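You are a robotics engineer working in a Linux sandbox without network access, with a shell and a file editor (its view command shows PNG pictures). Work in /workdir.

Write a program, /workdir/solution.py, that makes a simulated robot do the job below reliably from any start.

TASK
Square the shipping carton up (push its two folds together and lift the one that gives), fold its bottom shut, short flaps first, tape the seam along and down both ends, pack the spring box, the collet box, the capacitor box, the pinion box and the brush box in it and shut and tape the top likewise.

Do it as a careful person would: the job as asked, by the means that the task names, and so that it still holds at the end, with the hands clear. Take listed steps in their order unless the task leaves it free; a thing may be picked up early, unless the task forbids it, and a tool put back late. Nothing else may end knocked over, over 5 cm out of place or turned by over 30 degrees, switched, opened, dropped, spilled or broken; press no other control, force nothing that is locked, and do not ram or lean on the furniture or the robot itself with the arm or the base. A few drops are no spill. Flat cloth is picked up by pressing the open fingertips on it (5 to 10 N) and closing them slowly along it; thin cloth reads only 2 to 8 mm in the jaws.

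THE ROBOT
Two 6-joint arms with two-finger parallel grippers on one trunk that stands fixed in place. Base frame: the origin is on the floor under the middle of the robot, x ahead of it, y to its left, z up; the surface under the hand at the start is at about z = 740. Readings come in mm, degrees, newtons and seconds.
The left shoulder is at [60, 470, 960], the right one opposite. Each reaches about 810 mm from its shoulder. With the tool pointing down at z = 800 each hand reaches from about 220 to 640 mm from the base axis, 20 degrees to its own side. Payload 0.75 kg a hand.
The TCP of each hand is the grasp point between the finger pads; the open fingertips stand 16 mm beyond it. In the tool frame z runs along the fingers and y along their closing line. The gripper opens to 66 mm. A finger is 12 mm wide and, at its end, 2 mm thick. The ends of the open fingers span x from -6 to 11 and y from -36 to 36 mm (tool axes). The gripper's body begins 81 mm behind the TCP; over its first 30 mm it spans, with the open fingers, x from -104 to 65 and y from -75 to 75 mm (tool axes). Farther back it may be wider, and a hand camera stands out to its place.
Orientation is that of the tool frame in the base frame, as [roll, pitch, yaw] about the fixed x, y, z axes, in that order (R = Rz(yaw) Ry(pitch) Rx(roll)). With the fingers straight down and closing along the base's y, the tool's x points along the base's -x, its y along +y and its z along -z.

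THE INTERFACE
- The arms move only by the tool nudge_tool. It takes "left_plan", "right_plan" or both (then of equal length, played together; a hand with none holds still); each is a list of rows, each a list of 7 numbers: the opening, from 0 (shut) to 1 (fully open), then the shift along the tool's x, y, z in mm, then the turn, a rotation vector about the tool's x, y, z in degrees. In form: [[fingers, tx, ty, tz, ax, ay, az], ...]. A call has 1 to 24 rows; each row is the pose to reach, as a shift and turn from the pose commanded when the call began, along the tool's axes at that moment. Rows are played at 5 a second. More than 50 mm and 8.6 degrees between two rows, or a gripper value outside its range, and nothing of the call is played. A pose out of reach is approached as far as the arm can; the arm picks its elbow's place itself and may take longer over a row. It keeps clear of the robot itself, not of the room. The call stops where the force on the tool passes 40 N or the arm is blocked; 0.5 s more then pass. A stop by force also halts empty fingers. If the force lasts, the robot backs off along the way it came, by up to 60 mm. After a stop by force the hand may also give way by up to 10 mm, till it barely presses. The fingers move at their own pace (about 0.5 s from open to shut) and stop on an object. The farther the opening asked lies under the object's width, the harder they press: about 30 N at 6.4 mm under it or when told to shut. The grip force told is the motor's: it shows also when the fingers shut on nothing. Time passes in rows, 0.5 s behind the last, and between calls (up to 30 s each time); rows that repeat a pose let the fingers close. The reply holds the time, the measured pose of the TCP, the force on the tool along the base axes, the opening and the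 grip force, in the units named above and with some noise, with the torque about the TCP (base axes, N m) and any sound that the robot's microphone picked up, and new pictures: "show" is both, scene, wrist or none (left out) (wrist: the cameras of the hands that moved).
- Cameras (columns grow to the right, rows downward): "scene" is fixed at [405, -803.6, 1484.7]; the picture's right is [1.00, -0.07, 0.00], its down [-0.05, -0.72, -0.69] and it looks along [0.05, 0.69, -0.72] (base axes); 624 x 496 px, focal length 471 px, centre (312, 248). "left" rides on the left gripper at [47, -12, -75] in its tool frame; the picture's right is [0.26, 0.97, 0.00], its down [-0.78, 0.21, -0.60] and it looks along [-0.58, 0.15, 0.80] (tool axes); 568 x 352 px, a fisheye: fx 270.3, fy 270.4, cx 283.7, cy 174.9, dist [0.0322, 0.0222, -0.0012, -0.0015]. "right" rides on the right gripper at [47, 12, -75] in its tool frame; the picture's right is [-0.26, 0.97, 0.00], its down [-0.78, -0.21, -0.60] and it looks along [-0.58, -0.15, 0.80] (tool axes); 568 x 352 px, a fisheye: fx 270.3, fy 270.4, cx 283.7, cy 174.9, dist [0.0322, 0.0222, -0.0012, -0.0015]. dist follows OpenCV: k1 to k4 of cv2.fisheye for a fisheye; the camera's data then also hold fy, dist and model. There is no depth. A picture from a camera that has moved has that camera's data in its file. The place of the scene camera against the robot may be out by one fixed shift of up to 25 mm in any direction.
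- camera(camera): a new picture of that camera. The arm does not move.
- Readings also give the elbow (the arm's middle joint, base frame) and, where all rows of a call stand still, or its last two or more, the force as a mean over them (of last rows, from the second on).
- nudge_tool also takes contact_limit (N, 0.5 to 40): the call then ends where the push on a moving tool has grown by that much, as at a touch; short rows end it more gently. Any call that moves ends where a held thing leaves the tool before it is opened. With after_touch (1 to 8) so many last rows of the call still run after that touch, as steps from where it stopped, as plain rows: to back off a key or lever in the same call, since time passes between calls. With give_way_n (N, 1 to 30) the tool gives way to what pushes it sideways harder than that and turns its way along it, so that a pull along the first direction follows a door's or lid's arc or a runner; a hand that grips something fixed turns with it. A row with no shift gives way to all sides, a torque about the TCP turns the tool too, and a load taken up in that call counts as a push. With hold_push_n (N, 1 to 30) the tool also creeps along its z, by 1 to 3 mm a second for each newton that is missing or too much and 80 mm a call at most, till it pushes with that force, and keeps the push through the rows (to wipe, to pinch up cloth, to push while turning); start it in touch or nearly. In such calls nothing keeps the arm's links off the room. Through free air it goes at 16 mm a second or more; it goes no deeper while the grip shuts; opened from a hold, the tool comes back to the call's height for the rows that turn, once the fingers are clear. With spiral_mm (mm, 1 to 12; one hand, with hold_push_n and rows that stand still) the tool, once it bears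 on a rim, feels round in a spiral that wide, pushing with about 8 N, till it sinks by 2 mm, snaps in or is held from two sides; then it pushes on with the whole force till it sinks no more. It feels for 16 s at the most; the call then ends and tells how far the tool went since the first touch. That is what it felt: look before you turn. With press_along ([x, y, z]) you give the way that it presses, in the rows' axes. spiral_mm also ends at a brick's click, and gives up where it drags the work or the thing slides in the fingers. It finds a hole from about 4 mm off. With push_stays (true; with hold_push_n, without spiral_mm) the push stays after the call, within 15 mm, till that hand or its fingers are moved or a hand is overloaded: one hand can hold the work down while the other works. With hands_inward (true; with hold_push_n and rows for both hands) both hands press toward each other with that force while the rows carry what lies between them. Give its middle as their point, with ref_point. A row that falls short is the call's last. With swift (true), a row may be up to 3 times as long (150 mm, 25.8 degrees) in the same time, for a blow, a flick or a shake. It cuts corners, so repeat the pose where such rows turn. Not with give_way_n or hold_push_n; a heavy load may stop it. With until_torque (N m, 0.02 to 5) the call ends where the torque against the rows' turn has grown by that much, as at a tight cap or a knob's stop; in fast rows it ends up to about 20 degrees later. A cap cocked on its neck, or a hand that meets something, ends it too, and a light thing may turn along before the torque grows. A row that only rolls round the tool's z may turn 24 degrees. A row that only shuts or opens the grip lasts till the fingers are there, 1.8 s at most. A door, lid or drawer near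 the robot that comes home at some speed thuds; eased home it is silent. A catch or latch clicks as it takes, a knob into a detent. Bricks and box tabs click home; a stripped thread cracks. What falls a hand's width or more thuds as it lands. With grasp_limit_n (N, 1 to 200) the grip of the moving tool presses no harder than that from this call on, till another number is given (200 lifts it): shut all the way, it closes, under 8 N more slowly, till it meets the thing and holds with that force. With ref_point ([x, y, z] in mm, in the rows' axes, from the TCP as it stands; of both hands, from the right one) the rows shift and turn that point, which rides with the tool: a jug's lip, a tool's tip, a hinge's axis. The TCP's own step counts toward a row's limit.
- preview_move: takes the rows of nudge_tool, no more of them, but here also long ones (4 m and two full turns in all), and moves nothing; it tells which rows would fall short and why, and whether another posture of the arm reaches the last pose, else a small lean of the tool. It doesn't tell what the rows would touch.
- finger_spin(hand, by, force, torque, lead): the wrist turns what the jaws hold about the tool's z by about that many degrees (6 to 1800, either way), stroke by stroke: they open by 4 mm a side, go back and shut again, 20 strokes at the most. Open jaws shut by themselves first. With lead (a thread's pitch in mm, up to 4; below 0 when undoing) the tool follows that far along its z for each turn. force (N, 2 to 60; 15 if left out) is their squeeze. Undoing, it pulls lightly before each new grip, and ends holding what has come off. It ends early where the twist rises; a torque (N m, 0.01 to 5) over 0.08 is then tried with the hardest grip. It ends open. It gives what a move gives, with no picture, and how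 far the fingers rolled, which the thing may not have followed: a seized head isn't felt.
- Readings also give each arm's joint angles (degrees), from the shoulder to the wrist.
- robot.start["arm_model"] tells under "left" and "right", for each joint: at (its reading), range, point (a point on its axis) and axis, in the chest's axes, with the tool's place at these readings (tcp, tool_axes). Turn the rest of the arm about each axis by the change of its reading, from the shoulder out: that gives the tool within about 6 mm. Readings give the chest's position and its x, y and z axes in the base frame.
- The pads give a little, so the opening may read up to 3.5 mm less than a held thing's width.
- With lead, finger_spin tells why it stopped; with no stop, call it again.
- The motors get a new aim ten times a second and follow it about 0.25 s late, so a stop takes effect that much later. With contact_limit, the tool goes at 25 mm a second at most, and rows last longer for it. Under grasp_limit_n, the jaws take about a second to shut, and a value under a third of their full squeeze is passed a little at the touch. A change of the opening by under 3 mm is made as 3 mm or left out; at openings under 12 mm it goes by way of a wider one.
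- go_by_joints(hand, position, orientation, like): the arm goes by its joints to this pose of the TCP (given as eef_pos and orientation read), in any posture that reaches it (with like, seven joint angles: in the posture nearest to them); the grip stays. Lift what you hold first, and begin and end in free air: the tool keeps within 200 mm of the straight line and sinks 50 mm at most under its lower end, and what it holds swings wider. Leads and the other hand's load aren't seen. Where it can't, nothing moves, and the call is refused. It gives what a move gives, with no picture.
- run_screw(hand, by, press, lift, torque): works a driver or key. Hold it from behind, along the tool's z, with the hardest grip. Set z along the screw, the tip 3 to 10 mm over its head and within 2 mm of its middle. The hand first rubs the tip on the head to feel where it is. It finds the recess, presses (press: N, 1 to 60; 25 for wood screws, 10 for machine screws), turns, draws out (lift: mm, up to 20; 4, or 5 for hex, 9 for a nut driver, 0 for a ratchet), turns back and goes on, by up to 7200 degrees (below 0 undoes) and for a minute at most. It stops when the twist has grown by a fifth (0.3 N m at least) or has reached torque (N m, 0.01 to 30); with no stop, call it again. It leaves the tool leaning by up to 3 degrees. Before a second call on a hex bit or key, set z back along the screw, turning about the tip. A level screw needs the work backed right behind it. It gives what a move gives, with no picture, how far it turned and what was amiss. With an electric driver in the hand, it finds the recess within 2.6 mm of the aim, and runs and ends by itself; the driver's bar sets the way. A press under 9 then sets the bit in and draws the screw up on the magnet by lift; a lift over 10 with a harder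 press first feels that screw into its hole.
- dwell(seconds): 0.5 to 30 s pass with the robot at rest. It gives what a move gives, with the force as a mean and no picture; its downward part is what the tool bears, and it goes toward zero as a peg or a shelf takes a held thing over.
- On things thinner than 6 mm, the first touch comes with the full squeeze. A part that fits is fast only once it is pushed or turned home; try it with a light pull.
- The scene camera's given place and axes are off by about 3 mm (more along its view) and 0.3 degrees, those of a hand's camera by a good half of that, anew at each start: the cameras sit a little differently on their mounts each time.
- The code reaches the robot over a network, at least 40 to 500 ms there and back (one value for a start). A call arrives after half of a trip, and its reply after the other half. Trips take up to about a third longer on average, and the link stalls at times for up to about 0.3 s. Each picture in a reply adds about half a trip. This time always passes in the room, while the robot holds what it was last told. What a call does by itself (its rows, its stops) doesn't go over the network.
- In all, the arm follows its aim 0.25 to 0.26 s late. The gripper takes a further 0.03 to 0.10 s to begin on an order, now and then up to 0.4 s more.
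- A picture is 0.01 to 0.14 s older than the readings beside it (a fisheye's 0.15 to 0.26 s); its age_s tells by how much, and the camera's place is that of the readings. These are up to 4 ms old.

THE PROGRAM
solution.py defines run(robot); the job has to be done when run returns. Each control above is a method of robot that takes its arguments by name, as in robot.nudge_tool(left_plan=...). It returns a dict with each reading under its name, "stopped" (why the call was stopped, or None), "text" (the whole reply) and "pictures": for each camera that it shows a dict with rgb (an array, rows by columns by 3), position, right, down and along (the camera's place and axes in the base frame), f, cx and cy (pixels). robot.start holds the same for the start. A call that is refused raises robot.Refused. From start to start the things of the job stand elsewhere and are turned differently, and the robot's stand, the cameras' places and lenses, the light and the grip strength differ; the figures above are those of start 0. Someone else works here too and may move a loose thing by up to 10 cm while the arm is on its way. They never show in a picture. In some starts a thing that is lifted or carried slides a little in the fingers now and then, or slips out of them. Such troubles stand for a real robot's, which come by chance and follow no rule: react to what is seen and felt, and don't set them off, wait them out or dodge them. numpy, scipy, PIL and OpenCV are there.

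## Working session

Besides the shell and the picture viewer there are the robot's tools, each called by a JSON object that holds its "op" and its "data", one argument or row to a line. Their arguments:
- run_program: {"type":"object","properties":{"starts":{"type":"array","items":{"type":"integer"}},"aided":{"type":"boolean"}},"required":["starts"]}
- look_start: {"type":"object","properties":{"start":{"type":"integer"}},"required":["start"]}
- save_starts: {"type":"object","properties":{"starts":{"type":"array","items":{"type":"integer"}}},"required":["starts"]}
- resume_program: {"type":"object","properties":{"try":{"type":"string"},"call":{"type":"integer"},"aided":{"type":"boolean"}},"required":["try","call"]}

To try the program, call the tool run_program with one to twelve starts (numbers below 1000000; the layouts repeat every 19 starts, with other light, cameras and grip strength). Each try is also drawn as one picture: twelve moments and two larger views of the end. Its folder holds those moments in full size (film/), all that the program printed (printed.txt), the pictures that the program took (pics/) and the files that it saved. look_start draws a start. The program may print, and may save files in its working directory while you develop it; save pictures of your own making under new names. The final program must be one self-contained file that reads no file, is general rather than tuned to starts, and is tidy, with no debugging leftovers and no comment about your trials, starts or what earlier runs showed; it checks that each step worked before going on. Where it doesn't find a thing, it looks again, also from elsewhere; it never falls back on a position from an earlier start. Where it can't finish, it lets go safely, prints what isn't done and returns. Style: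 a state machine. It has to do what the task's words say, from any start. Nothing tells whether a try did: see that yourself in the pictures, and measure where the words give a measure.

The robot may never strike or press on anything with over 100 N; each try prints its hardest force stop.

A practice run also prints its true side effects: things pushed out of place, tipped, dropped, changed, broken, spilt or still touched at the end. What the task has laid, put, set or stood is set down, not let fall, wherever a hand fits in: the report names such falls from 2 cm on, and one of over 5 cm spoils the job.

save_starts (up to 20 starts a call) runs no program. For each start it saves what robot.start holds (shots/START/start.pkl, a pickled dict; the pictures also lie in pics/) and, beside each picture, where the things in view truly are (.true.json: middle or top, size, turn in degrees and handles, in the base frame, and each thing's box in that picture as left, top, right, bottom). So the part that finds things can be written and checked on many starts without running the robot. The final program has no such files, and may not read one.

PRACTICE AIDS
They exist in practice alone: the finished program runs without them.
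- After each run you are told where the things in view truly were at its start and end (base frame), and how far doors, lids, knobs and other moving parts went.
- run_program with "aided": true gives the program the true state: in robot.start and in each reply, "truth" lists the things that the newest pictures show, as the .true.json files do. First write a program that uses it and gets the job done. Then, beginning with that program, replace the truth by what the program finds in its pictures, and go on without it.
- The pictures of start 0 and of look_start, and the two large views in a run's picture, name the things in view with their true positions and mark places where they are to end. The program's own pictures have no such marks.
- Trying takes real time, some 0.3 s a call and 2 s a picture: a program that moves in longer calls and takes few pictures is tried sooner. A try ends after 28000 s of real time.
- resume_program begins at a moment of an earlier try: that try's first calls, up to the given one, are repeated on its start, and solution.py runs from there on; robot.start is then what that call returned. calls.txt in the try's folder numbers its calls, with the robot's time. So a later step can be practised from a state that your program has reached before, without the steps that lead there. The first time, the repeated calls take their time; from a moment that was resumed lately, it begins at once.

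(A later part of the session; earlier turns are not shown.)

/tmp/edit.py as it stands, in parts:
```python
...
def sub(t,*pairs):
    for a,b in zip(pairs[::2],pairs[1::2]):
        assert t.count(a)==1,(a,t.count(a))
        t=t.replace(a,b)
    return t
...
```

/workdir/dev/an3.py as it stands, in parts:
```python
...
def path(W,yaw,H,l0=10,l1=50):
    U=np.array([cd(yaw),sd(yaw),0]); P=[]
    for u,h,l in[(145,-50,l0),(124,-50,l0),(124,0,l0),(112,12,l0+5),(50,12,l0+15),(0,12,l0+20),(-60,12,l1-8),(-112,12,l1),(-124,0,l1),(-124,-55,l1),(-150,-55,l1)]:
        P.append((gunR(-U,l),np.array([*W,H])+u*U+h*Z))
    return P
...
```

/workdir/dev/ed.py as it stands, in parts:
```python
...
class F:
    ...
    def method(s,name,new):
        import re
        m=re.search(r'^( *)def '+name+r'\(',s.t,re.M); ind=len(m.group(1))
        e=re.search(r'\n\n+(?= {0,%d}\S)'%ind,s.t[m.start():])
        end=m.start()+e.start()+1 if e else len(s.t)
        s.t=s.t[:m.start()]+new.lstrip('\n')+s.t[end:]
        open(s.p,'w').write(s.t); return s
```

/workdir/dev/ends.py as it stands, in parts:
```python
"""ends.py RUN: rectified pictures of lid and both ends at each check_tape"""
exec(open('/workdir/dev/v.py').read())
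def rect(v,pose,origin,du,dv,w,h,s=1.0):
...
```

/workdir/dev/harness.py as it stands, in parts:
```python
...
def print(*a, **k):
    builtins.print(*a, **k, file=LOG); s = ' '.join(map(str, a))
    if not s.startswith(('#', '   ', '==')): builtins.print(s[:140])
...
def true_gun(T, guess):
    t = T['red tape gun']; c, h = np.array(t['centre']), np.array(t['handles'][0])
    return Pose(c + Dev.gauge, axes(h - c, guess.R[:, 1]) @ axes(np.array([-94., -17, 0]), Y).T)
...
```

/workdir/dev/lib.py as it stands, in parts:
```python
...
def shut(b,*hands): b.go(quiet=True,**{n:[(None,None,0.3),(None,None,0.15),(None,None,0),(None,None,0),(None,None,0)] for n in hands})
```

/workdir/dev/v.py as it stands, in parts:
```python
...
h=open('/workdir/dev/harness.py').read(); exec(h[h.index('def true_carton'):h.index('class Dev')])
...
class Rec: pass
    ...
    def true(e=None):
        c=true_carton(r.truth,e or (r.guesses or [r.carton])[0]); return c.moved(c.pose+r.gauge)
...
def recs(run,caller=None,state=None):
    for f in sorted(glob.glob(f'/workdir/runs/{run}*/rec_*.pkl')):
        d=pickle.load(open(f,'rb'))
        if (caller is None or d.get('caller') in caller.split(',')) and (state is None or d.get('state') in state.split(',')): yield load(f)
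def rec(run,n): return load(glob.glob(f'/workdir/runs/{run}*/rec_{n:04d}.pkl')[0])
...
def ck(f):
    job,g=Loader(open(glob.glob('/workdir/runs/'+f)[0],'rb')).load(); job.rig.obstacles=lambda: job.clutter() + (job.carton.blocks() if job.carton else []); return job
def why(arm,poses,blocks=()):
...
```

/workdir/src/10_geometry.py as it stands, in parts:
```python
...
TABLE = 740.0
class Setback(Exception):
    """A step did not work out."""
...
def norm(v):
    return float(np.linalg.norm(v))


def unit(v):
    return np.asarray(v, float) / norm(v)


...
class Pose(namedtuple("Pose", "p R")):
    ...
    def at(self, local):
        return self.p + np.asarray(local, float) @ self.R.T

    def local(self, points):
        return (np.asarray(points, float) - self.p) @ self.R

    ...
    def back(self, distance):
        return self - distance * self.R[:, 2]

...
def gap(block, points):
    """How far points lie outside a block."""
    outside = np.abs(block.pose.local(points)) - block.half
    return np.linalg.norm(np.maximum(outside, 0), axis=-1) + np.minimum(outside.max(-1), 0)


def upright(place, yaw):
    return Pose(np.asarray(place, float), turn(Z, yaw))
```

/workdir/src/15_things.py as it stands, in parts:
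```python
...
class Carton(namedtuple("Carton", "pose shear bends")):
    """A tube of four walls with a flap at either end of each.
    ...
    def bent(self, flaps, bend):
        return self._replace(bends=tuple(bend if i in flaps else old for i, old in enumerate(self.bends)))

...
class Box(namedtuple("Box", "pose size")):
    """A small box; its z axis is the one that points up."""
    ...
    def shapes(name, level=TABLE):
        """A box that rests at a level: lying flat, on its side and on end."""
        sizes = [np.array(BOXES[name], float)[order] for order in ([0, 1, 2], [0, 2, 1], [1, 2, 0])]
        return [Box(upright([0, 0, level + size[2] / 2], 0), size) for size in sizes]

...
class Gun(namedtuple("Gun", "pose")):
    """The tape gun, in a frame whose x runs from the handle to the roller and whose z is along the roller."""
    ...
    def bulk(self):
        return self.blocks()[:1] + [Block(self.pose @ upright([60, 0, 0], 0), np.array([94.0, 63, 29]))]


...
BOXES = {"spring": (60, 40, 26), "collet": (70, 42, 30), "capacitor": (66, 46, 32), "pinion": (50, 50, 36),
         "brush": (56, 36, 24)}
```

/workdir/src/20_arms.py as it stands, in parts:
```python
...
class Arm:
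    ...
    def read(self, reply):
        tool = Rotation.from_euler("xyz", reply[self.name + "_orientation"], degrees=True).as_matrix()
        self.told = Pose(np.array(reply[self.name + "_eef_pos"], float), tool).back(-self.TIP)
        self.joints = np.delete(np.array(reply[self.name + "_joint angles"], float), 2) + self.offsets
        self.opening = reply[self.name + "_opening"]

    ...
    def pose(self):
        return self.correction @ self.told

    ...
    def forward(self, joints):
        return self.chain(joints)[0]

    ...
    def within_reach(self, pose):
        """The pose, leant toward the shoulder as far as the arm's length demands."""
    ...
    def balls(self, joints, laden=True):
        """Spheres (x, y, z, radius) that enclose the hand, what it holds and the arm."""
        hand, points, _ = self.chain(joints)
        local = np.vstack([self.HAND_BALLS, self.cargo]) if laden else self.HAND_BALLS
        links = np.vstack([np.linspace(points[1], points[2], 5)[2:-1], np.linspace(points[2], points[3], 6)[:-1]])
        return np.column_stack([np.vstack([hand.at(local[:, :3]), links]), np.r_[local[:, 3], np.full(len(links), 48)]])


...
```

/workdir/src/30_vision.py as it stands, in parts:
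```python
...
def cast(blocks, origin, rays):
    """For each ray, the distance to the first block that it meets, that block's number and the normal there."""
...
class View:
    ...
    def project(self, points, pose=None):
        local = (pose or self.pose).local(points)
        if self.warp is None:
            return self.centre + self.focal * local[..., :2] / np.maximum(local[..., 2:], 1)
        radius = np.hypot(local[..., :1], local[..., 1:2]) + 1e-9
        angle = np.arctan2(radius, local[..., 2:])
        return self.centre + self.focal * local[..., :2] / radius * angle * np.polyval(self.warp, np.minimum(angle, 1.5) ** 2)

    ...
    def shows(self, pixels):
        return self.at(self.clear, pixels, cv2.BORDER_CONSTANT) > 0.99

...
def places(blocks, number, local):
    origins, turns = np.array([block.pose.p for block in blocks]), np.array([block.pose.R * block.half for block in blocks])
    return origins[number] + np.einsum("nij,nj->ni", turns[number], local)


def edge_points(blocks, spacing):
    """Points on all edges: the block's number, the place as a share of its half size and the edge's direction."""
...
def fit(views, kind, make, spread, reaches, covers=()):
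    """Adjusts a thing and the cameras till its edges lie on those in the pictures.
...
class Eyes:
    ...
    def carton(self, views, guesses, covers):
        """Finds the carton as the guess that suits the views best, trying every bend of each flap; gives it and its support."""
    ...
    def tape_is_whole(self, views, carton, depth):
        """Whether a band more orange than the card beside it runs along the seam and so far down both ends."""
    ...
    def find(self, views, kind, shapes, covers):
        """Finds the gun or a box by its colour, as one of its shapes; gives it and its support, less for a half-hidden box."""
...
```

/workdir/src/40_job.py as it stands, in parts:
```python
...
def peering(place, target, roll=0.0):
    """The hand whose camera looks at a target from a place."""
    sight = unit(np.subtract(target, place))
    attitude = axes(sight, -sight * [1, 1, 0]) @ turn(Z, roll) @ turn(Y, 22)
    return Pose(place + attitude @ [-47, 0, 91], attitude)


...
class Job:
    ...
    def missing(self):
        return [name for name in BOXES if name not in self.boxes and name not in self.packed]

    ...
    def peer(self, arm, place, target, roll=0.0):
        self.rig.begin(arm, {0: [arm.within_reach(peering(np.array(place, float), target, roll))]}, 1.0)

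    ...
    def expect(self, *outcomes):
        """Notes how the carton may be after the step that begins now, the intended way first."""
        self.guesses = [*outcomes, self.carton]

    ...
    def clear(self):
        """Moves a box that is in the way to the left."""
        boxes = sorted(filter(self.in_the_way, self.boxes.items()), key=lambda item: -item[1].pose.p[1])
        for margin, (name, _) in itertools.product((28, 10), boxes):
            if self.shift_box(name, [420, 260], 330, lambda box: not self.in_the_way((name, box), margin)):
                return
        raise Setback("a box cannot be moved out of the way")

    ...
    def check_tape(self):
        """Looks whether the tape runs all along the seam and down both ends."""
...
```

```bash
cd /workdir && sed -n 1,215p src/20_arms.py
```

```text
# ---------------------------------------------------------------- the arms

Goal = namedtuple("Goal", "pose grip push", defaults=(None, NO_PUSH))


class Arm:
    """Kinematics and state of one arm, with a model of its soft, sticky joints.

    Poses and joint angles are the true ones: the robot's readings plus the offsets that calibration has found.
    """

    UPPER, FORE, HAND, TIP, CRANK = 305.94, 300.0, 216.0, 16.0, 11.31
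    LOW = np.array([-173, -102, 6, -173, -103, -173.0])
    HIGH = np.array([173, 68, 175, 173, 124, 173.0])
    STRETCH = 601.0
    BENCH = Block(upright([-200, 0, 400], 0), np.array([390.0, 700, 435]))
    TABLE_TOP = Block(upright([600, 0, TABLE - 50], 0), np.array([400.0, 900, 50]))

    # For each joint: N m a degree, the most that it is bent, and its lag by friction, by friction under load and by weight.
    STIFFNESS = np.radians([85, 265, 227, 48, 70, 25])
    STRAIN = np.array([5.3, 9, 9, 9, 9, 9])
    FRICTION = np.array([0.30, 0.30, 0.45, 0.2, 0.17, 0.33])
    DRAG = np.array([0, 0.055, 0, 0, 0, 0])
    SAG = np.array([0, 0.19, 0.14, 1.4, 0.65, 0])

    # The hand's shape as spheres in its own frame: x, y, z and radius.
    FINGER_BALLS = np.array([[0, 30, -12, 12], [0, -30, -12, 12], [0, 35, -55, 26], [0, -35, -55, 26]], float)
    BODY_BALLS = np.array([[0, -56, -110, 21], [0, 56, -110, 21], [0, -28, -110, 24], [0, 28, -110, 24], [51, 0, -100, 17],
                           [-82, 0, -135, 27], [-45, 0, -135, 18], [0, 0, -145, 38], [0, 0, -216, 48]], float)
    HAND_BALLS = np.vstack([FINGER_BALLS, BODY_BALLS])

    def __init__(self, name, reply):
        self.name = name
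        side = 1 if name == "left" else -1
        self.shoulder = np.array([60.0, 470.0 * side, 960.0])
        self.signs = np.array([-side, 1, 1, -side, 1, -side], float)
        self.offsets, self.base = np.zeros(6), np.zeros(3)
        self.read(reply)
        self.grip = 1.0
        self.load, self.contact = None, np.zeros(3)
        self.cargo = np.zeros((0, 4))
        self.rest()

    def read(self, reply):
        tool = Rotation.from_euler("xyz", reply[self.name + "_orientation"], degrees=True).as_matrix()
        self.told = Pose(np.array(reply[self.name + "_eef_pos"], float), tool).back(-self.TIP)
        self.joints = np.delete(np.array(reply[self.name + "_joint angles"], float), 2) + self.offsets
        self.opening = reply[self.name + "_opening"]

    def as_told(self, joints):
        """The pose that the robot takes the hand to have at these true joint angles."""
        return self.forward(joints - self.offsets) - self.base

    @property
    def correction(self):
        """What turns the robot's idea of a pose near the hand into the true one."""
        return self.forward(self.joints) @ self.as_told(self.joints).inverse()

    @property
    def pose(self):
        return self.correction @ self.told

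    def calibrate(self, offsets, base):
        """Adds to the joints' offsets and to the shift of the arm's base."""
        self.offsets, self.joints, self.aim = self.offsets + offsets, self.joints + offsets, self.aim + offsets
        self.base, self.shoulder = self.base + base, self.shoulder + base

    def rest(self):
        """Takes the measured pose for the commanded one, as the robot does after a stop."""
        self.sent, self.aim, self.push = self.told, self.joints.copy(), NO_PUSH
        self.drift, self.trim, self.synced = np.zeros(6), np.zeros(6), False

    @property
    def target(self):
        return self.forward(self.aim)

    def chain(self, joints):
        """The hand's pose, and a point and the direction of every joint's axis."""
        q = joints * self.signs
        waist = turn(Z, q[0])
        elbow = self.shoulder + waist @ turn(Y, q[1] + self.CRANK) @ Z * self.UPPER
        fore = waist @ turn(Y, q[1] + q[2] - 90)
        wrist = elbow + fore[:, 0] * self.FORE
        twisted = fore @ turn(X, q[3])
        bent = twisted @ turn(Y, q[4])
        hand = Pose(wrist + bent[:, 0] * self.HAND, bent @ turn(X, q[5]) @ turn(Y, 90))
        points = np.array([self.shoulder, self.shoulder, elbow, wrist, wrist, wrist])
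        ways = np.array([Z, waist[:, 1], waist[:, 1], fore[:, 0], twisted[:, 1], bent[:, 0]])
        return hand, points, ways * self.signs[:, None]

    def forward(self, joints):
        return self.chain(joints)[0]

    def slack(self, pose):
        """How much farther out the wrist could be; the shoulder's range shortens a low reach."""
        wrist = pose.back(self.HAND).p - self.shoulder
        rise = 90 - self.CRANK - self.HIGH[1] + 0.5 - azimuth([norm(wrist[:2]), wrist[2]])
        return min(self.STRETCH, (self.UPPER + self.FORE) * cos(max(rise, 0))) - norm(wrist)

    def posture(self, pose):
        """The joint angles for a pose, with the wrist bent forward, whatever the joints' ranges."""
        wrist = pose.back(self.HAND).p - self.shoulder
        span = min(norm(wrist), self.UPPER + self.FORE - 0.5)
        rise = np.degrees(np.arccos((self.UPPER ** 2 + span ** 2 - self.FORE ** 2) / (2 * self.UPPER * span)))
        knee = np.degrees(np.arccos((self.UPPER ** 2 + self.FORE ** 2 - span ** 2) / (2 * self.UPPER * self.FORE)))
        arm = [azimuth(wrist), azimuth([wrist[2], norm(wrist[:2])]) - rise - self.CRANK, 180 - knee + self.CRANK]
        m = (turn(Z, arm[0]) @ turn(Y, arm[1] + arm[2] - 90)).T @ pose.R @ turn(Y, -90)
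        twist, roll = azimuth([-m[2, 0], m[1, 0]]), azimuth([m[0, 2], m[0, 1]])
        bend = np.degrees(np.arccos(np.clip(m[0, 0], -1, 1)))
        return np.array(arm + [twist, bend, roll]) * self.signs

    def margin(self, joints):
        return float(min((joints - self.offsets - self.LOW).min(), (self.HIGH + self.offsets - joints).min()))

    def within_reach(self, pose):
        """The pose, leant toward the shoulder as far as the arm's length demands."""
        axis = np.cross(pose.R[:, 2], pose.p - self.shoulder)
        for lean in range(70):
            leant = pose.turned(unit(axis), lean) if lean else pose
            if self.slack(leant) >= 0:
                return leant
        raise Unreachable(f"the {self.name} arm is too short")

    def solve(self, pose):
        """The joint angles that come nearest to a pose."""
        joints = self.posture(self.within_reach(pose))
        if self.margin(joints) < -12:
            raise Unreachable(f"the {self.name} arm's joints end before {np.round(joints)}")
        return np.clip(joints, self.LOW + self.offsets, self.HIGH + self.offsets)

    def room(self, poses, blocks):
        """How far the hand's body keeps from blocks."""
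        centres = np.array([pose.at(self.BODY_BALLS[:, :3]) for pose in poses])
        return min((gap(block, centres) - self.BODY_BALLS[:, 3]).min() for block in blocks)

    def ease(self, poses, blocks=()):
        """How far the arm keeps from its limits and from blocks along a way."""
        way = poses[:1]
        for pose in poses[1:]:
            count = int(max(way[-1].angle_to(pose) / 12, norm(pose.p - way[-1].p) / 50)) + 1
            way += [way[-1].toward(pose, (i + 1) / count) for i in range(count)]
        spare = min(10 + min(self.slack(pose) for pose in way) / 3, 2 * self.room(way, [self.BENCH, self.TABLE_TOP, *blocks]))
        try:
            joints = np.array([self.posture(self.within_reach(pose)) for pose in way])
        except Unreachable:
            return -np.inf
        jump = np.abs(np.diff(joints, axis=0)).max(initial=0)
        return min(spare, min(map(self.margin, joints)) + 8, joints[:, 4].min() - 10, (70 - jump) / 1.5)

    def torques(self, joints, place, force):
        """Joint torques (N m) that a force at a place makes."""
        _, points, ways = self.chain(joints)
        return np.einsum("ij,ij->i", np.cross(place - points, force), ways) / 1000

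    def command(self, joints, push):
        """The pose to command so that the arm comes to these joint angles and pushes with this force."""
        hand, points, _ = self.chain(joints)
        weights = [((points[2] + points[3]) / 2, 8.8, 3), (hand.back(156).p, 7.8, 6), ((points[1] + points[2]) / 2, 7.8, 2)]
        gravity = sum(self.torques(joints, place, -weight * Z) * (np.arange(6) < count) for place, weight, count in weights)
        effort = self.torques(joints, hand.at(self.contact), push)
        if self.load is not None:
            effort = effort + self.torques(joints, hand.at(self.load[1]), self.load[0] * Z)
        friction = (self.FRICTION + self.DRAG * np.abs(gravity)) * self.drift
        strain = np.clip(effort / self.STIFFNESS, -self.STRAIN, self.STRAIN)
        return self.as_told(joints - self.SAG * gravity + strain + friction + self.trim)

    def balls(self, joints, laden=True):
        """Spheres (x, y, z, radius) that enclose the hand, what it holds and the arm."""
        hand, points, _ = self.chain(joints)
        local = np.vstack([self.HAND_BALLS, self.cargo]) if laden else self.HAND_BALLS
        links = np.vstack([np.linspace(points[1], points[2], 5)[2:-1], np.linspace(points[2], points[3], 6)[:-1]])
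        return np.column_stack([np.vstack([hand.at(local[:, :3]), links]), np.r_[local[:, 3], np.full(len(links), 48)]])


class Rig:
    """Moves both arms."""

    READY = np.array([5, -25, 105, 0, 85, 0.0])

    def __init__(self, robot):
        self.robot = robot
        self.left, self.right = self.arms = Arm("left", robot.start), Arm("right", robot.start)
        self.obstacles = lambda: []
        self.rips = 0

    def call(self, control, **arguments):
        reply = getattr(self.robot, control)(**arguments)
        if "left_eef_pos" in reply:
            for arm in self.arms:
                arm.read(reply)
        self.rips += sum(line.count("rip") for line in reply["text"].splitlines() if line.startswith("heard"))
        return reply

    def halt(self, reason):
        for arm in self.arms:
            arm.rest()
        raise Blocked(reason)

    def wait(self, seconds):
        self.call("dwell", seconds=seconds)

    def play(self, tracks, **options):
        """Runs tracks {arm: [(joints, grip, push), ...]} of equal length."""
        rows = {arm: [] for arm in tracks}
        for knots in zip(*tracks.values()):
            steps = {}
            for arm, (joints, grip, push) in zip(tracks, knots):
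                arm.drift = np.clip(arm.drift + (joints - arm.aim) / 0.2, -1, 1)
                arm.aim, arm.grip, arm.push = joints, min(grip, 1.0), push
                steps[arm] = (rows[arm][-1][0] if rows[arm] else arm.sent), arm.command(joints, push)
            parts = max(int(max(norm(a.back(Arm.TIP).p - b.back(Arm.TIP).p) / 46, a.angle_to(b) / 8.3)) + 1
                        for a, b in steps.values())
            for arm, (a, b) in steps.items():
```

```bash
cd /workdir && cat > /tmp/a.py <<'EOF'
exec(open('/workdir/dev/v.py').read())
r=rec('112_start99',666); arm=r.arms[1]; c=r.carton; ct=r.true()
print(c.pose.p,c.bends,c.yaw); print(ct.pose.p,ct.bends,ct.yaw)
for name,q in (('aim667',[59.49, 54.427, 52.469, 7.012, 81.723, -142.254]),('got667',[60.344, 51.492, 51.023, 6.079, 81.682, -142.344]),('got694',[59.644, 54.192, 52.423, 6.679, 81.582, -142.344]),('got696',[59.644, 57.292, 52.823, 6.879, 78.882, -142.844])):
    q=np.array(q); B=arm.balls(q,False); h=arm.forward(q); print(name,h.p)
    for lab,blocks in (('carton',ct.blocks()),('bench',[arm.BENCH])):
        G=np.array([gap(b,B[:,:3])-B[:,3] for b in blocks]); i,j=np.unravel_index(G.argmin(),G.shape); print('  ',lab,'block',i,'ball',j,B[j],round(G.min(),1))
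    # nearest carton edge points in hand frame
    blocks=ct.blocks(); n,l,_=edge_points(blocks,5); P=h.local(places(blocks,n,l)); m=(P[:,2]<-60)&(np.abs(P[:,1])<100)&(np.abs(P[:,0])<120)
    print(P[m][::2].round())
EOF
python /tmp/a.py
```

```text
[ 437.7 -162.3  790.5] (np.float64(1.4228808724942925), np.float64(-64.94676781772276), np.float64(-0.5908302726617848), np.float64(-56.89565351568054), np.float64(90.0), np.float64(90.0), np.float64(90.0), np.float64(90.0)) -46.94717921466836
[ 436.4 -162.9  790.4] (-0.0, -64.4, -1.3, -57.4, 89.7, 90.0, 89.7, 90.0) -46.6132737841693
aim667 [312.8   2.1 785. ]
   carton block 6 ball 5 [351.9 -43.2 893.   21. ] 8.2
   bench block 0 ball 9 [261.5 -16.8 933.2  27. ] 94.4
[[  77.   66.  -70.]
 [  80.   75.  -70.]
 [  84.   84.  -71.]
 [  88.   93.  -72.]
 [  73.   67.  -69.]
 [  77.   77.  -70.]
 [  81.   86.  -71.]
 [  84.   95.  -71.]
 [  77.   63.  -62.]
 [  73.   65.  -61.]
 [  28.   81.  -60.]
 [  37.   77.  -62.]
 [  46.   73.  -64.]
 [  55.   69.  -65.]
 [  64.   65.  -67.]
 [  30.   85.  -61.]
 [  39.   81.  -62.]
 [  47.   77.  -64.]
 [  56.   72.  -66.]
 [  65.   68.  -68.]
 [  72.   61.  -61.]
 [  73.   65.  -61.]
 [  77.   69.  -68.]
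 [  81.   78.  -69.]
 [  85.   88.  -70.]
 [  89.   97.  -70.]
 [  77.   74.  -72.]
 [  81.   84.  -72.]
 [  85.   93.  -73.]
 [  78.   66.  -69.]
 [  85.   62.  -75.]
 [  92.   59.  -81.]
 [ 100.   55.  -87.]
 [ 107.   52.  -93.]
 [ 114.   48.  -98.]
 [  76.   66.  -72.]
 [  83.   63.  -78.]
 [  90.   59.  -84.]
 [  98.   56.  -90.]
 [ 105.   52.  -96.]
 [ 112.   49. -102.]
 [ 119.   45. -107.]
 [ -22.   97. -123.]
 [ -13.   92. -125.]
 [  -4.   88. -126.]
 [   5.   84. -128.]
 [  14.   79. -130.]
 [  24.   75. -132.]
 [  33.   71. -133.]
 [  42.   66. -135.]
 [  51.   62. -137.]
 [  52.   70.  -61.]
 [  62.   66.  -63.]
 [ -16.   98. -124.]
 [  -7.   94. -126.]
 [   2.   90. -128.]
 [  11.   85. -129.]
 [  21.   81. -131.]
 [  30.   77. -133.]
 [  39.   72. -135.]
 [  48.   68. -137.]
 [  49.   76.  -60.]
 [  59.   72.  -62.]
 [  68.   67.  -64.]
 [  67.   62.  -71.]
 [  65.   62.  -81.]
 [  63.   62.  -91.]
 [  61.   62. -101.]
 [  59.   62. -111.]
 [  57.   61. -120.]
 [  55.   61. -130.]
 [  70.   66.  -67.]
 [  68.   66.  -77.]
 [  66.   66.  -86.]
 [  64.   66.  -96.]
 [  62.   65. -106.]
 [  60.   65. -116.]
 [  58.   65. -126.]
 [  56.   65. -135.]]
got667 [316.4  17.4 819.1]
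   carton block 6 ball 5 [350.8 -33.5 926.1  21. ] 18.9
   bench block 0 ball 3 [310.5  50.6 874.9  26. ] 101.0
[[ 113.   63.  -61.]
 [  -2.   98.  -95.]
 [   7.   94.  -96.]
 [  17.   90.  -97.]
 [  26.   86.  -98.]
 [  35.   82.  -99.]
 [  45.   78. -100.]
 [  54.   73. -101.]
 [   9.   98.  -96.]
 [  18.   93.  -97.]
 [  28.   89.  -98.]
 [  37.   85.  -99.]
 [  46.   81. -100.]
 [  56.   77. -101.]
 [  61.   74.  -69.]
 [  59.   74.  -79.]
 [  58.   73.  -89.]
 [  57.   73.  -99.]
 [  62.   78.  -69.]
 [  61.   77.  -79.]
 [  60.   77.  -89.]
 [  58.   76.  -99.]]
got694 [313.4   3.4 787.2]
   carton block 6 ball 5 [351.7 -42.1 895.3  21. ] 9.0
   bench block 0 ball 3 [310.5  39.7 841.3  26. ] 94.6
[[  76.   67.  -67.]
 [  80.   76.  -67.]
 [  84.   86.  -68.]
 [  88.   95.  -69.]
 [  73.   69.  -66.]
 [  76.   78.  -67.]
 [  80.   87.  -67.]
 [  84.   96.  -68.]
 [  72.   66.  -63.]
 [  45.   74.  -61.]
 [  54.   70.  -63.]
 [  63.   66.  -64.]
 [  43.   80.  -60.]
 [  52.   76.  -62.]
 [  60.   72.  -64.]
 [  69.   68.  -65.]
 [  72.   66.  -63.]
 [  79.   75.  -65.]
 [  83.   85.  -66.]
 [  86.   94.  -67.]
 [  74.   71.  -68.]
 [  78.   81.  -69.]
 [  82.   90.  -70.]
 [  86.   99.  -70.]
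 [  81.   65.  -69.]
 [  89.   62.  -75.]
 [  96.   58.  -81.]
 [ 103.   55.  -86.]
 [ 111.   51.  -92.]
 [ 118.   48.  -98.]
 [  79.   66.  -72.]
 [  86.   63.  -78.]
 [  94.   59.  -84.]
 [ 101.   56.  -90.]
 [ 109.   52.  -95.]
 [ 116.   49. -101.]
 [ -27.  100. -120.]
 [ -18.   95. -121.]
 [  -8.   91. -123.]
 [   1.   87. -125.]
 [  10.   83. -127.]
 [  19.   78. -128.]
 [  28.   74. -130.]
 [  38.   70. -132.]
 [  47.   66. -133.]
 [  66.   65.  -61.]
 [ -11.   97. -123.]
 [  -2.   93. -124.]
 [   7.   88. -126.]
 [  16.   84. -128.]
 [  25.   80. -130.]
 [  35.   76. -131.]
 [  44.   71. -133.]
 [  53.   67. -135.]
 [  67.   69.  -61.]
 [  67.   64.  -68.]
 [  65.   64.  -78.]
 [  63.   63.  -88.]
 [  61.   63.  -98.]
 [  59.   63. -108.]
 [  57.   63. -117.]
 [  55.   63. -127.]
 [  69.   68.  -64.]
 [  67.   67.  -74.]
 [  65.   67.  -84.]
 [  64.   67.  -93.]
 [  62.   67. -103.]
 [  60.   67. -113.]
 [  58.   66. -123.]
 [  56.   66. -133.]]
got696 [311.8   1.8 755. ]
   carton block 6 ball 5 [351.3 -42.5 863.3  21. ] 9.7
   bench block 0 ball 9 [260.7 -16.6 903.4  27. ] 71.3
[[  71.   67.  -99.]
 [  75.   76. -100.]
 [  79.   85. -100.]
 [  83.   95. -101.]
 [  68.   68.  -98.]
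 [  71.   78.  -99.]
 [  75.   87. -100.]
 [  79.   96. -100.]
 [  77.   64.  -66.]
 [  75.   65.  -76.]
 [  73.   65.  -86.]
 [  71.   65.  -96.]
 [  73.   66.  -66.]
 [  71.   66.  -76.]
 [  69.   66.  -86.]
 [  67.   66.  -96.]
 [  -9.   97.  -83.]
 [   0.   92.  -85.]
 [   9.   88.  -87.]
 [  18.   84.  -89.]
 [  27.   80.  -90.]
 [  36.   76.  -92.]
 [  45.   72.  -94.]
 [  54.   68.  -96.]
 [  63.   64.  -97.]
 [   2.   96.  -85.]
 [  11.   92.  -87.]
 [  20.   88.  -89.]
 [  29.   84.  -91.]
 [  38.   80.  -92.]
 [  46.   75.  -94.]
 [  55.   71.  -96.]
 [  64.   67.  -98.]
 [  71.   62.  -65.]
 [  69.   62.  -75.]
 [  67.   62.  -85.]
 [  65.   63.  -95.]
 [  73.   66.  -66.]
 [  71.   66.  -76.]
 [  69.   66.  -86.]
 [  67.   66.  -96.]
 [  74.   75.  -98.]
 [  77.   84.  -98.]
 [  81.   94.  -99.]
 [  69.   71. -101.]
 [  73.   80. -101.]
 [  77.   90. -102.]
 [  81.   99. -103.]
 [  76.   65. -102.]
 [  83.   62. -107.]
 [  91.   58. -113.]
 [  98.   55. -119.]
 [ 105.   51. -125.]
 [ 113.   48. -131.]
 [  70.   68. -102.]
 [  78.   64. -108.]
 [  85.   61. -114.]
 [  92.   57. -119.]
 [ 100.   54. -125.]
 [ 107.   50. -131.]
 [ 114.   47. -137.]
 [ -33.  100. -151.]
 [ -23.   95. -153.]
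 [ -14.   91. -154.]
 [  -5.   87. -156.]
 [   4.   83. -158.]
 [  13.   79. -160.]
 [  23.   74. -162.]
 [  32.   70. -164.]
 [  41.   66. -165.]
 [ -13.   99.  -78.]
 [  -4.   94.  -80.]
 [   6.   90.  -82.]
 [  15.   86.  -84.]
 [  24.   82.  -86.]
 [  33.   78.  -87.]
 [  42.   73.  -89.]
 [  52.   69.  -91.]
 [  61.   65.  -93.]
 [ -17.   97. -154.]
 [  -8.   93. -156.]
 [   1.   89. -158.]
 [  10.   84. -159.]
 [  20.   80. -161.]
 [  29.   76. -163.]
 [  38.   72. -165.]
 [  47.   67. -167.]
 [   3.   96.  -81.]
 [  12.   92.  -83.]
 [  21.   88.  -85.]
 [  30.   83.  -87.]
 [  39.   79.  -89.]
 [  49.   75.  -91.]
 [  58.   71.  -92.]
 [  63.   64.  -96.]
 [  61.   64. -106.]
 [  59.   63. -115.]
 [  56.   63. -125.]
 [  54.   63. -135.]
 [  52.   63. -145.]
 [  50.   63. -155.]
 [  48.   63. -164.]
 [  63.   67. -101.]
 [  61.   67. -111.]
 [  59.   67. -121.]
 [  57.   67. -130.]
 [  55.   67. -140.]
 [  53.   67. -150.]
 [  51.   66. -160.]]
```

```bash
cd /workdir && cat > /tmp/tw3.py <<'EOF'
exec(open('/workdir/dev/v.py').read())
np.set_printoptions(precision=2)
def S(views,lid,place,normal):
    across=np.outer([-58, -50, -42, -10, 0, 10, 42, 50, 58], Y)
    points, out = lid.at(place + across), []
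    for view in views:
        pixels = view.project(points)
        if unit(view.pose.p - lid.at(place)) @ lid.R @ normal > 0.2 and view.shows(pixels).all():
            o = view.at(view.chroma, pixels).sum(1); out.append(np.median(o[3:6]) - np.median(np.delete(o, [3, 4, 5])))
    return max(out) if out else np.nan
end=Carton.LENGTH / 2 + Carton.BOARD
bare=[];lids=[]
for run in sys.argv[1:]:
  seen=set()
  for r in recs(run,state='check_tape'):
    k=r.name.split(':')[0]
    if k in seen: continue
    seen.add(k); c=r.carton.bent(range(4),90.0)
    lid = fit(r.views, "carton", partial(slid, c), [8, 8, 4], (10, 7, 5, 3, 3)).lid
    bare+=[S(r.views,lid,sd*end*X-z*Z,sd*X) for z in (75,85,95) for sd in (1,-1)]
  seen=set()
  for r in recs(run,state='take_gun,inspect'):
    k=r.name.split(':')[0]
    c=r.true()
    if k in seen or min(c.bends[1:4:2])<45 or len(r.views)<3 or c.has_bottom: continue
    seen.add(k); lid=c.lid
    lids.append([S(r.views,lid,x*X,Z) for x in range(-100,101,20)]+[S(r.views,lid,sd*end*X-z*Z,sd*X) for sd in (1,-1) for z in (10,30,50)])
    print(r.name,np.array(lids[-1]))
print('bare',np.nanpercentile(bare,[0,5,50,95,99,100]))
EOF
python /tmp/tw3.py 112_ 111_ 2>&1 | grep -v Warn
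```

```text
112_start101:280 [ 0.01  0.07  0.06  0.01  0.    0.    0.   -0.    0.01 -0.    0.05  0.02  0.    0.01 -0.   -0.   -0.01]
112_start104:244 [-0.03  0.01  0.03  0.01  0.01 -0.   -0.   -0.    0.01  0.01  0.07   nan   nan   nan  0.02  0.01  0.01]
112_start78:248 [ 0.   -0.03  0.    0.01  0.02  0.01  0.    0.   -0.   -0.    0.01  0.02 -0.   -0.     nan  0.01 -0.  ]
112_start79:207 [ 0.01  0.01  0.02  0.01  0.02  0.01  0.01  0.01  0.01  0.01  0.03  0.02  0.02 -0.     nan -0.   -0.01]
112_start81:256 [-0.02  0.11  0.1   0.    0.01  0.    0.01  0.02  0.02  0.02  0.04   nan   nan   nan  0.02  0.   -0.  ]
112_start83:268 [-0.06  0.09  0.11  0.11  0.36  0.29  0.29  0.06  0.06  0.06  0.03   nan   nan   nan  0.    0.   -0.  ]
112_start84:204 [ 0.06  0.09  0.11  0.05  0.06  0.03  0.03 -0.02  0.04  0.05  0.01  0.01  0.    0.02   nan -0.01  0.  ]
112_start86:206 [0.03 0.12 0.1  0.   0.16 0.08 0.17 0.01 0.03 0.01 0.02  nan  nan  nan 0.02 0.   0.01]
112_start94:215 [ 0.09  0.11  0.12  0.08  0.26  0.07  0.14  0.01  0.04  0.04 -0.    0.01  0.01 -0.    0.01  0.01  0.01]
112_start95:268 [ 0.01  0.08  0.11  0.02  0.03  0.01  0.03  0.01  0.    0.    0.01   nan   nan   nan  0.02 -0.   -0.  ]
112_start96:231 [-0.    0.09  0.11  0.02  0.01  0.02  0.01  0.01  0.01  0.03  0.04  0.03  0.   -0.    0.    0.    0.  ]
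112_start99:391 [ 0.01 -0.    0.13  0.01  0.01  0.01 -0.    0.06  0.04  0.01  0.01   nan   nan   nan  0.    0.   -0.  ]
111_start57:268 [ 0.01  0.    0.06  0.    0.01  0.01  0.01  0.01  0.01  0.03  0.03  0.02  0.    0.    0.03 -0.01 -0.  ]
111_start58:233 [ 0.    0.    0.08  0.01  0.04  0.02  0.    0.01  0.01  0.01 -0.    0.01  0.   -0.   -0.01 -0.01 -0.  ]
111_start61:250 [-0.02 -0.    0.01  0.01  0.    0.01 -0.    0.01  0.01  0.01  0.01   nan   nan   nan  0.02  0.01  0.02]
111_start63:263 [ 0.04  0.08  0.16  0.01  0.02 -0.    0.01 -0.    0.01 -0.    0.01  0.02  0.    0.    0.01 -0.01 -0.  ]
111_start66:204 [ 0.01  0.06  0.07  0.01  0.01  0.01  0.01  0.01  0.01  0.    0.05  0.    0.   -0.01  0.02  0.    0.  ]
111_start68:222 [ 0.01  0.03  0.14  0.01  0.    0.01  0.01  0.01  0.01  0.    0.    0.01  0.    0.   -0.02 -0.01 -0.01]
111_start69:288 [ 0.01  0.02  0.01  0.01  0.02  0.01  0.    0.01  0.02  0.01 -0.   -0.   -0.   -0.     nan -0.   -0.  ]
111_start70:255 [-0.   -0.01  0.01  0.01  0.01  0.01 -0.    0.02  0.02  0.03  0.04  0.02  0.    0.     nan  0.01  0.02]
111_start71:237 [ 0.01  0.01  0.02  0.02  0.06  0.04  0.04  0.05  0.04  0.05  0.05  0.01 -0.   -0.     nan -0.02  0.  ]
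111_start72:215 [ 0.01 -0.02  0.    0.01  0.01  0.01 -0.    0.01  0.01  0.02  0.03  0.01  0.01  0.     nan  0.01 -0.  ]
111_start73:251 [-0.07  0.04  0.09  0.    0.01  0.01  0.02  0.01  0.01  0.01  0.     nan   nan   nan  0.   -0.    0.01]
111_start74:212 [ 0.   -0.06 -0.01 -0.    0.02 -0.    0.01  0.01  0.01  0.02  0.02  0.   -0.   -0.     nan -0.    0.03]
bare [-0.02 -0.01  0.    0.01  0.02  0.02]
```

```bash
cd /workdir && cat > /tmp/a.py <<'EOF'
exec(open('/workdir/dev/v.py').read())
import glob
for f in ('112_start79/ck_*check_tape*','112_start101/ck_0[89]*check_tape*'):
    job=ck(f); shut=job.carton.bent(range(4),90.0); print(shut.lid.p, shut.yaw)
    for arm,target,opts in ((job.left,[-80,0,0],([-300,90,200],[-300,20,130],[-270,130,130],[-290,0,160],[-260,30,230])),(job.right,[95,0,0],([225,-160,165],[215,-170,100],[230,-200,110],[200,-140,230],[210,-90,220],[220,-110,130]))):
        for p in opts:
            h=arm.within_reach(peering(shut.lid.at(p),shut.lid.at(target))); print(arm.name,p,h.p,'wrist',h.back(216).p,why(arm,[h],shut.blocks())[:60])
EOF
python /tmp/a.py
```

```text
[ 456.3 -170.3  914.5] -43.13652096444649
left [-300, 90, 200] [ 334.    24.  1056.1] wrist [ 291.9  116.  1247. ] ease 40 slack 91 room 260 margin 56 lo [57. 12. 77.  4. 63. 
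left [-300, 20, 130] [ 312.7  -19.8 1001. ] wrist [ 225.3   78.4 1172.3] ease 33 slack 127 room 204 margin 54 lo [ 68.  14.  88. -17.
left [-270, 130, 130] [ 368.4   17.9 1002.6] wrist [ 339.3  149.3 1171.6] ease 35 slack 128 room 200 margin 54 lo [ 49.  14.  89.  25.
left [-290, 0, 160] [ 308.1  -31.4 1020.2] wrist [ 227.6   44.  1206. ] ease 37 slack 82 room 225 margin 48 lo [ 69.  20.  74. -15. 
left [-260, 30, 230] [ 330.1  -26.9 1070.5] wrist [ 293.    21.6 1277.7] ease 12 slack 6 room 259 margin 27 lo [63. 36. 33. -3. 95. 1
right [225, -160, 165] [ 517.2 -355.6 1023.2] wrist [ 509.7 -461.1 1211.5] ease 38 slack 83 room 208 margin 37 lo [  1.  19.  74.  29. 
right [215, -170, 100] [ 510.2 -346.2  978.9] wrist [ 490.2 -490.3 1138.6] ease 47 slack 131 room 163 margin 48 lo [ -2.  18.  90.  44.
right [230, -200, 110] [ 502.7 -378.   990.8] wrist [ 479.2 -524.8 1147.5] ease 47 slack 135 room 193 margin 45 lo [  -7.   16.   91.  
right [200, -140, 230] [ 514.1 -340.3 1069.1] wrist [ 507.9 -396.9 1277.5] ease 25 slack 44 room 245 margin 25 lo [  9.  21.  58.  15. 
right [210, -90, 220] [ 538.2 -316.  1054.8] wrist [ 544.8 -358.8 1266.4] ease 15 slack 14 room 230 margin 16 lo [ 13.  33.  40.  12. 
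right [220, -110, 130] [ 533.4 -315.2  989.2] wrist [ 543.8 -422.7 1176.2] ease 32 slack 65 room 164 margin 36 lo [  6.  28.  67.  30. 
[ 441.8 -164.4  841. ] -44.93137815410957
left [-300, 90, 200] [325.6  33.6 982.6] wrist [ 286.4  126.9 1173.5] ease 39 slack 139 room 217 margin 57 lo [ 56.  11.  92.   7.
left [-300, 20, 130] [303.   -9.5 927.5] wrist [ 218.6   91.5 1098.8] ease 19 slack 169 room 132 margin 52 lo [ 67.  16. 100. -22.
left [-270, 130, 130] [359.8  26.5 929.1] wrist [ 334.8  158.7 1098.1] ease 25 slack 164 room 186 margin 51 lo [ 48.  17.  99.  35.
left [-290, 0, 160] [298.  -20.9 946.7] wrist [ 219.9   56.9 1132.5] ease 35 slack 127 room 159 margin 49 lo [ 69.  19.  88. -17.
left [-260, 30, 230] [320.2 -17.1 997. ] wrist [ 284.6   32.6 1204.2] ease 28 slack 53 room 241 margin 41 lo [63. 27. 62. -2. 74. 
right [225, -160, 165] [ 496.8 -351.5  949.7] wrist [ 486.  -456.7 1138. ] ease 47 slack 139 room 206 margin 52 lo [  2.  16.  92.  31.
right [215, -170, 100] [ 490.2 -341.9  905.4] wrist [ 465.6 -485.3 1065.1] ease 47 slack 181 room 161 margin 50 lo [  -2.   19.  104.  
right [230, -200, 110] [ 481.7 -373.4  917.3] wrist [ 453.5 -519.4 1074. ] ease 47 slack 188 room 190 margin 52 lo [  -7.   16.  105.  
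right [200, -140, 230] [ 494.2 -336.1  995.6] wrist [ 486.3 -392.5 1204. ] ease 45 slack 104 room 244 margin 43 lo [ 10.  15.  81.  15.
right [210, -90, 220] [ 519.  -312.6  981.3] wrist [ 524.3 -355.6 1192.9] ease 33 slack 69 room 229 margin 37 lo [ 14.  24.  68.  12. 
right [220, -110, 130] [ 514.3 -311.6  915.7] wrist [ 521.3 -419.4 1102.7] ease 47 slack 115 room 162 margin 43 lo [  6.  25.  85.  32.
```

```bash
cd /workdir && cp -r src keep/src_112 && cat > /tmp/e.py <<'EOF'
import sys; sys.path.insert(0,'/workdir/dev'); from ed import F
F('30').sub('''            verdicts += [max(surpluses) > 0.25] if surpluses else []''','''            verdicts += [max(surpluses) > 0.1] if surpluses else []''',
'''def spots(views, kind, height):
    """Where patches of a thing's colour lie if they are at that height over the work area, the largest first."""''',
'''def spots(views, kind, height, covers=()):
    """Where patches of a thing's colour lie if they are at that height and not part of a cover, the largest first."""''',
'''        found += zip(stats[1:, 4] * (distances / view.focal[0]) ** 2, view.pose.p + distances[:, None] * rays)''',
'''        bare = cast(covers, view.pose.p, rays)[0] > distances if covers else 1
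        found += zip(bare * stats[1:, 4] * (distances / view.focal[0]) ** 2, view.pose.p + distances[:, None] * rays)''',
'''            free = [place for place in spots(views, colour, shape.pose.p[2]) if all(gap(block, place) > 5 for block in covers)]
            for place in free[:8]:''',
'''            patches = spots(views, colour, shape.pose.p[2], covers)
            for place in [place for place in patches if all(gap(block, place) > 5 for block in covers)][:8]:''')
F('40').sub('''        views = self.eyes.views("scene")
        for arm in self.rig.arms:
            place, target, roll = self.TOUR[arm.name][(self.tries["seek"] - 1) % 4]''',
'''        views = self.eyes.views("scene")
        look = self.tries["seek"] - 1 + sum(self.tries["lost", name] // 2 for name in self.missing())
        for arm in self.rig.arms:
            place, target, roll = self.TOUR[arm.name][look % 4]''').method('check_tape','''    def check_tape(self):
        """Looks whether the tape runs all along the seam and down both ends; if not, from lower down too, as it may glare."""
        shut, views, self.fresh_tape = self.carton.bent(range(4), 90.0), [], False
        for left, right in (([-300, 90, 200], [225, -160, 165]), ([-270, 130, 130], [215, -170, 100])):
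            self.peer(self.left, shut.lid.at(left), shut.lid.at([-80, 0, 0]))
            self.peer(self.right, shut.lid.at(right), shut.lid.at([95, 0, 0]))
            views += self.eyes.views("scene", "left", "right")
            if self.eyes.tape_is_whole(views, shut, 50 if self.tries["check_tape"] < 3 else 30):
                self.carton, self.taped = shut, self.taped + 1
                return self.tries.clear()
        self.expect()
        raise Setback("the tape is not whole")
''')
EOF
python /tmp/e.py; tail -30 src/40_job.py; cat > /tmp/a.py <<'EOF'
exec(open('/workdir/dev/v.py').read())
# regression of find on all seek pictures
import itertools
bad=0;n=0
for run in sys.argv[1:]:
  prev=None
  for r in recs(run,caller='seek'):
    if len(r.views)==1: prev=r; continue
    views=prev.views+r.views; T=r.truth
    gun=r.gun
    if gun is None:
        gun,s=r.E.find(views,'gun',[Gun(upright([0,0,TABLE+Gun.ON_SIDE],0))],[b.blocks()[0] for b in r.boxes.values()]+r.carton.blocks())
        print(r.name,'gun %.2f'%s,(gun.pose.p-r.gauge-T['red tape gun']['centre']).round(),end=' | ')
    else: print(r.name,end=' | ')
    boxes=dict(r.boxes)
    for name in BOXES:
        if name in boxes or name+' box' not in T: continue
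        if r.carton.has_bottom and norm(np.array(T[name+' box']['centre'])[:2]-r.carton.pose.p[:2])<110: continue
        covers=[b.blocks()[0] for b in boxes.values()]+gun.bulk()+r.carton.blocks()
        b,s=r.E.find(views,name,Box.shapes(name),covers)
        d=norm(b.pose.p-r.gauge-T[name+' box']['centre']) if b else -1
        if s>=0.6: boxes[name]=b
        print(name[:3],'%.2f'%s,'%d'%d,'!!' if d>15 or s<0.6 else '',end=' ')
    print(flush=True)
EOF
(python /tmp/a.py 112_ > /tmp/o1.txt 2>&1 &) ; python /tmp/a.py 111_; sleep 20; cat /tmp/o1.txt
```

```text
        self.park(self.left)
        rig.begin(arm, {0: [down + 190 * Z, down]})
        rig.move({arm: down + 3 * Z}, step=8)
        self.note("down")
        self.hold_gun(None)
        self.gun = self.gun_home
        rig.move({arm: down}, step=5)
        rig.jaws({arm: 0.8})
        rig.move({arm: down.back(110)}, step=15)
        self.spot_gun(self.gun_home)

    def check_tape(self):
        """Looks whether the tape runs all along the seam and down both ends; if not, from lower down too, as it may glare."""
        shut, views, self.fresh_tape = self.carton.bent(range(4), 90.0), [], False
        for left, right in (([-300, 90, 200], [225, -160, 165]), ([-270, 130, 130], [215, -170, 100])):
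            self.peer(self.left, shut.lid.at(left), shut.lid.at([-80, 0, 0]))
            self.peer(self.right, shut.lid.at(right), shut.lid.at([95, 0, 0]))
            views += self.eyes.views("scene", "left", "right")
            if self.eyes.tape_is_whole(views, shut, 50 if self.tries["check_tape"] < 3 else 30):
                self.carton, self.taped = shut, self.taped + 1
                return self.tries.clear()
        self.expect()
        raise Setback("the tape is not whole")

    def note(self, what):
        pass


def run(robot):
    Job(robot).run()
112_start101:45 gun 0.93 [-0. -1. -0.] | spr 0.95 2  col 0.95 3  cap 0.85 6  pin 0.95 3  bru 0.95 2  
112_start101:105 | col 0.96 3  
112_start104:45 gun 0.97 [ 4. -4. -0.] | spr 0.91 1  col 0.96 0  cap 0.96 4  pin 0.96 1  bru 0.95 0  
112_start104:553 | cap 0.96 0  
112_start78:45 gun 0.89 [-0. -3. -0.] | spr 0.96 1  col 0.96 1  cap 0.95 2  pin 0.92 6  bru 0.95 2  
112_start79:45 gun 0.95 [ 2. -4. -0.] | spr 0.95 0  col 0.91 2  cap 0.97 1  pin 0.96 1  bru 0.95 1  
112_start79:67 | pin 0.96 3  
112_start81:45 gun 0.97 [ 2. -0. -0.] | spr 0.96 1  col 0.93 1  cap 0.94 1  pin 0.95 1  bru 0.95 1  
Traceback (most recent call last):
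  File "/tmp/a.py", line 13, in <module>
    print(r.name,'gun %.2f'%s,(gun.pose.p-r.gauge-T['red tape gun']['centre']).round(),end=' | ')
                                                  ~^^^^^^^^^^^^^^^^
KeyError: 'red tape gun'Traceback (most recent call last):
  File "/tmp/a.py", line 13, in <module>
    print(r.name,'gun %.2f'%s,(gun.pose.p-r.gauge-T['red tape gun']['centre']).round(),end=' | ')
                                                  ~^^^^^^^^^^^^^^^^
KeyError: 'red tape gun'
```

```bash
cd /workdir && sed -i "s/(gun.pose.p-r.gauge-T\['red tape gun'\]\['centre'\]).round()/[(gun.pose.p-r.gauge-t['centre']).round() for k,t in T.items() if 'gun' in k and t.get('centre')][:1]/" /tmp/a.py; (python /tmp/a.py 112_start8 112_start9 > /tmp/o1.txt 2>&1 &) ; python /tmp/a.py 111_; sleep 10; cat /tmp/o1.txt
```

```text
111_start57:44 gun 0.94 [] | spr 0.95 1  col 0.96 0  cap 0.96 0  pin 0.96 2  bru 0.95 1  
111_start57:534 | col 0.92 4  
111_start58:44 gun 0.86 [] | spr 0.96 1  col 0.95 4  cap 0.96 3  pin 0.96 2  bru 0.95 2  
111_start58:451 | spr 0.92 1  
111_start58:493 | spr 0.94 1  
111_start61:43 gun 0.97 [array([ 3., -4., -0.])] | spr 0.95 2  col 0.96 3  cap 0.96 3  pin 0.96 1  bru 0.93 2  
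111_start61:541 | cap 0.95 3  
111_start63:45 gun 0.93 [array([-0., -1., -0.])] | spr 0.95 0  col 0.95 0  cap 0.94 3  pin 0.95 0  bru 0.95 0  
111_start66:45 gun 0.82 [array([-1., -5., -0.])] | spr 0.00 -1 !! col 0.94 3  cap 0.93 7  pin 0.76 1  bru 0.90 0  
111_start66:56 | spr 0.93 6  
111_start66:510 | cap 0.94 2  
111_start66:561 | pin 0.92 2  
111_start68:44 gun 0.93 [] | spr 0.95 0  col 0.96 2  cap 0.93 7  pin 0.96 2  bru 0.95 1  
111_start69:44 gun 0.94 [] | spr 0.96 3  col 0.95 6  cap 0.96 4  pin 0.96 4  bru 0.96 4  
111_start70:44 gun 0.93 [array([ 3., -2., -0.])] | spr 0.95 2  col 0.92 4  cap 0.96 2  pin 0.96 4  bru 0.95 3  
111_start71:45 gun 0.89 [array([ 1., -2., -0.])] | spr 0.51 2 !! col 0.72 1  cap 0.92 8  pin 0.94 2  bru 0.45 3 !! 
111_start71:56 | spr 0.91 5  bru 0.92 5  
111_start72:44 gun 0.88 [] | spr 0.60 4  col 0.96 1  cap 0.87 2  pin 0.78 2  bru 0.95 2  
111_start73:45 gun 0.97 [] | spr 0.96 3  col 0.93 2  cap 0.96 3  pin 0.92 3  bru 0.95 1  
111_start73:771 gun 0.97 [] | 
111_start74:45 gun 0.94 [array([ 0., -1., -0.])] | spr 0.94 2  col 0.93 8  cap 0.95 5  pin 0.96 4  bru 0.95 5  
112_start81:45 gun 0.97 [array([ 2., -0., -0.])] | spr 0.96 1  col 0.93 1  cap 0.94 1  pin 0.95 1  bru 0.95 1  
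112_start83:44 gun 0.97 [] | spr 0.95 0  col 0.82 1  cap 0.89 8  pin 0.92 1  bru 0.95 2  
112_start83:68 | cap 0.93 6  
112_start84:44 gun 0.94 [array([ 2., -0., -0.])] | spr 0.92 1  col 0.96 8  cap 0.96 2  pin 0.96 2  bru 0.95 3  
112_start84:642 | bru 0.95 3  
112_start86:45 gun 0.96 [] | spr 0.95 2  col 0.88 5  cap 0.94 5  pin 0.96 2  bru 0.95 1  
112_start94:44 gun 0.85 [array([ 2., -0., -0.])] | spr 0.95 3  col 0.96 4  cap 0.96 2  pin 0.92 3  bru 0.95 2  
112_start94:478 | col 0.96 4  
112_start95:44 gun 0.96 [] | spr 0.96 0  col 0.96 3  cap 0.97 2  pin 0.96 0  bru 0.95 0  
112_start95:579 | cap 0.96 1  
112_start96:44 gun 0.81 [] | spr 0.96 0  col 0.90 1  cap 0.96 3  pin 0.96 1  bru 0.95 2  
112_start96:429 | spr 0.96 0  
112_start99:44 gun 0.83 [array([ 2.,  2., -0.])] | spr 0.95 5  col 0.92 2  cap 0.92 1  pin 0.92 1  bru 0.66 1  
112_start99:138 | bru 0.67 1  
112_start99:156 | bru 0.67 1  
112_start99:174 | bru 0.66 1  
112_start99:192 | bru 0.67 1  
112_start99:223 | bru 0.66 1  
112_start99:658 | col 0.92 1  
112_start99:685 | col 0.92 1  
```

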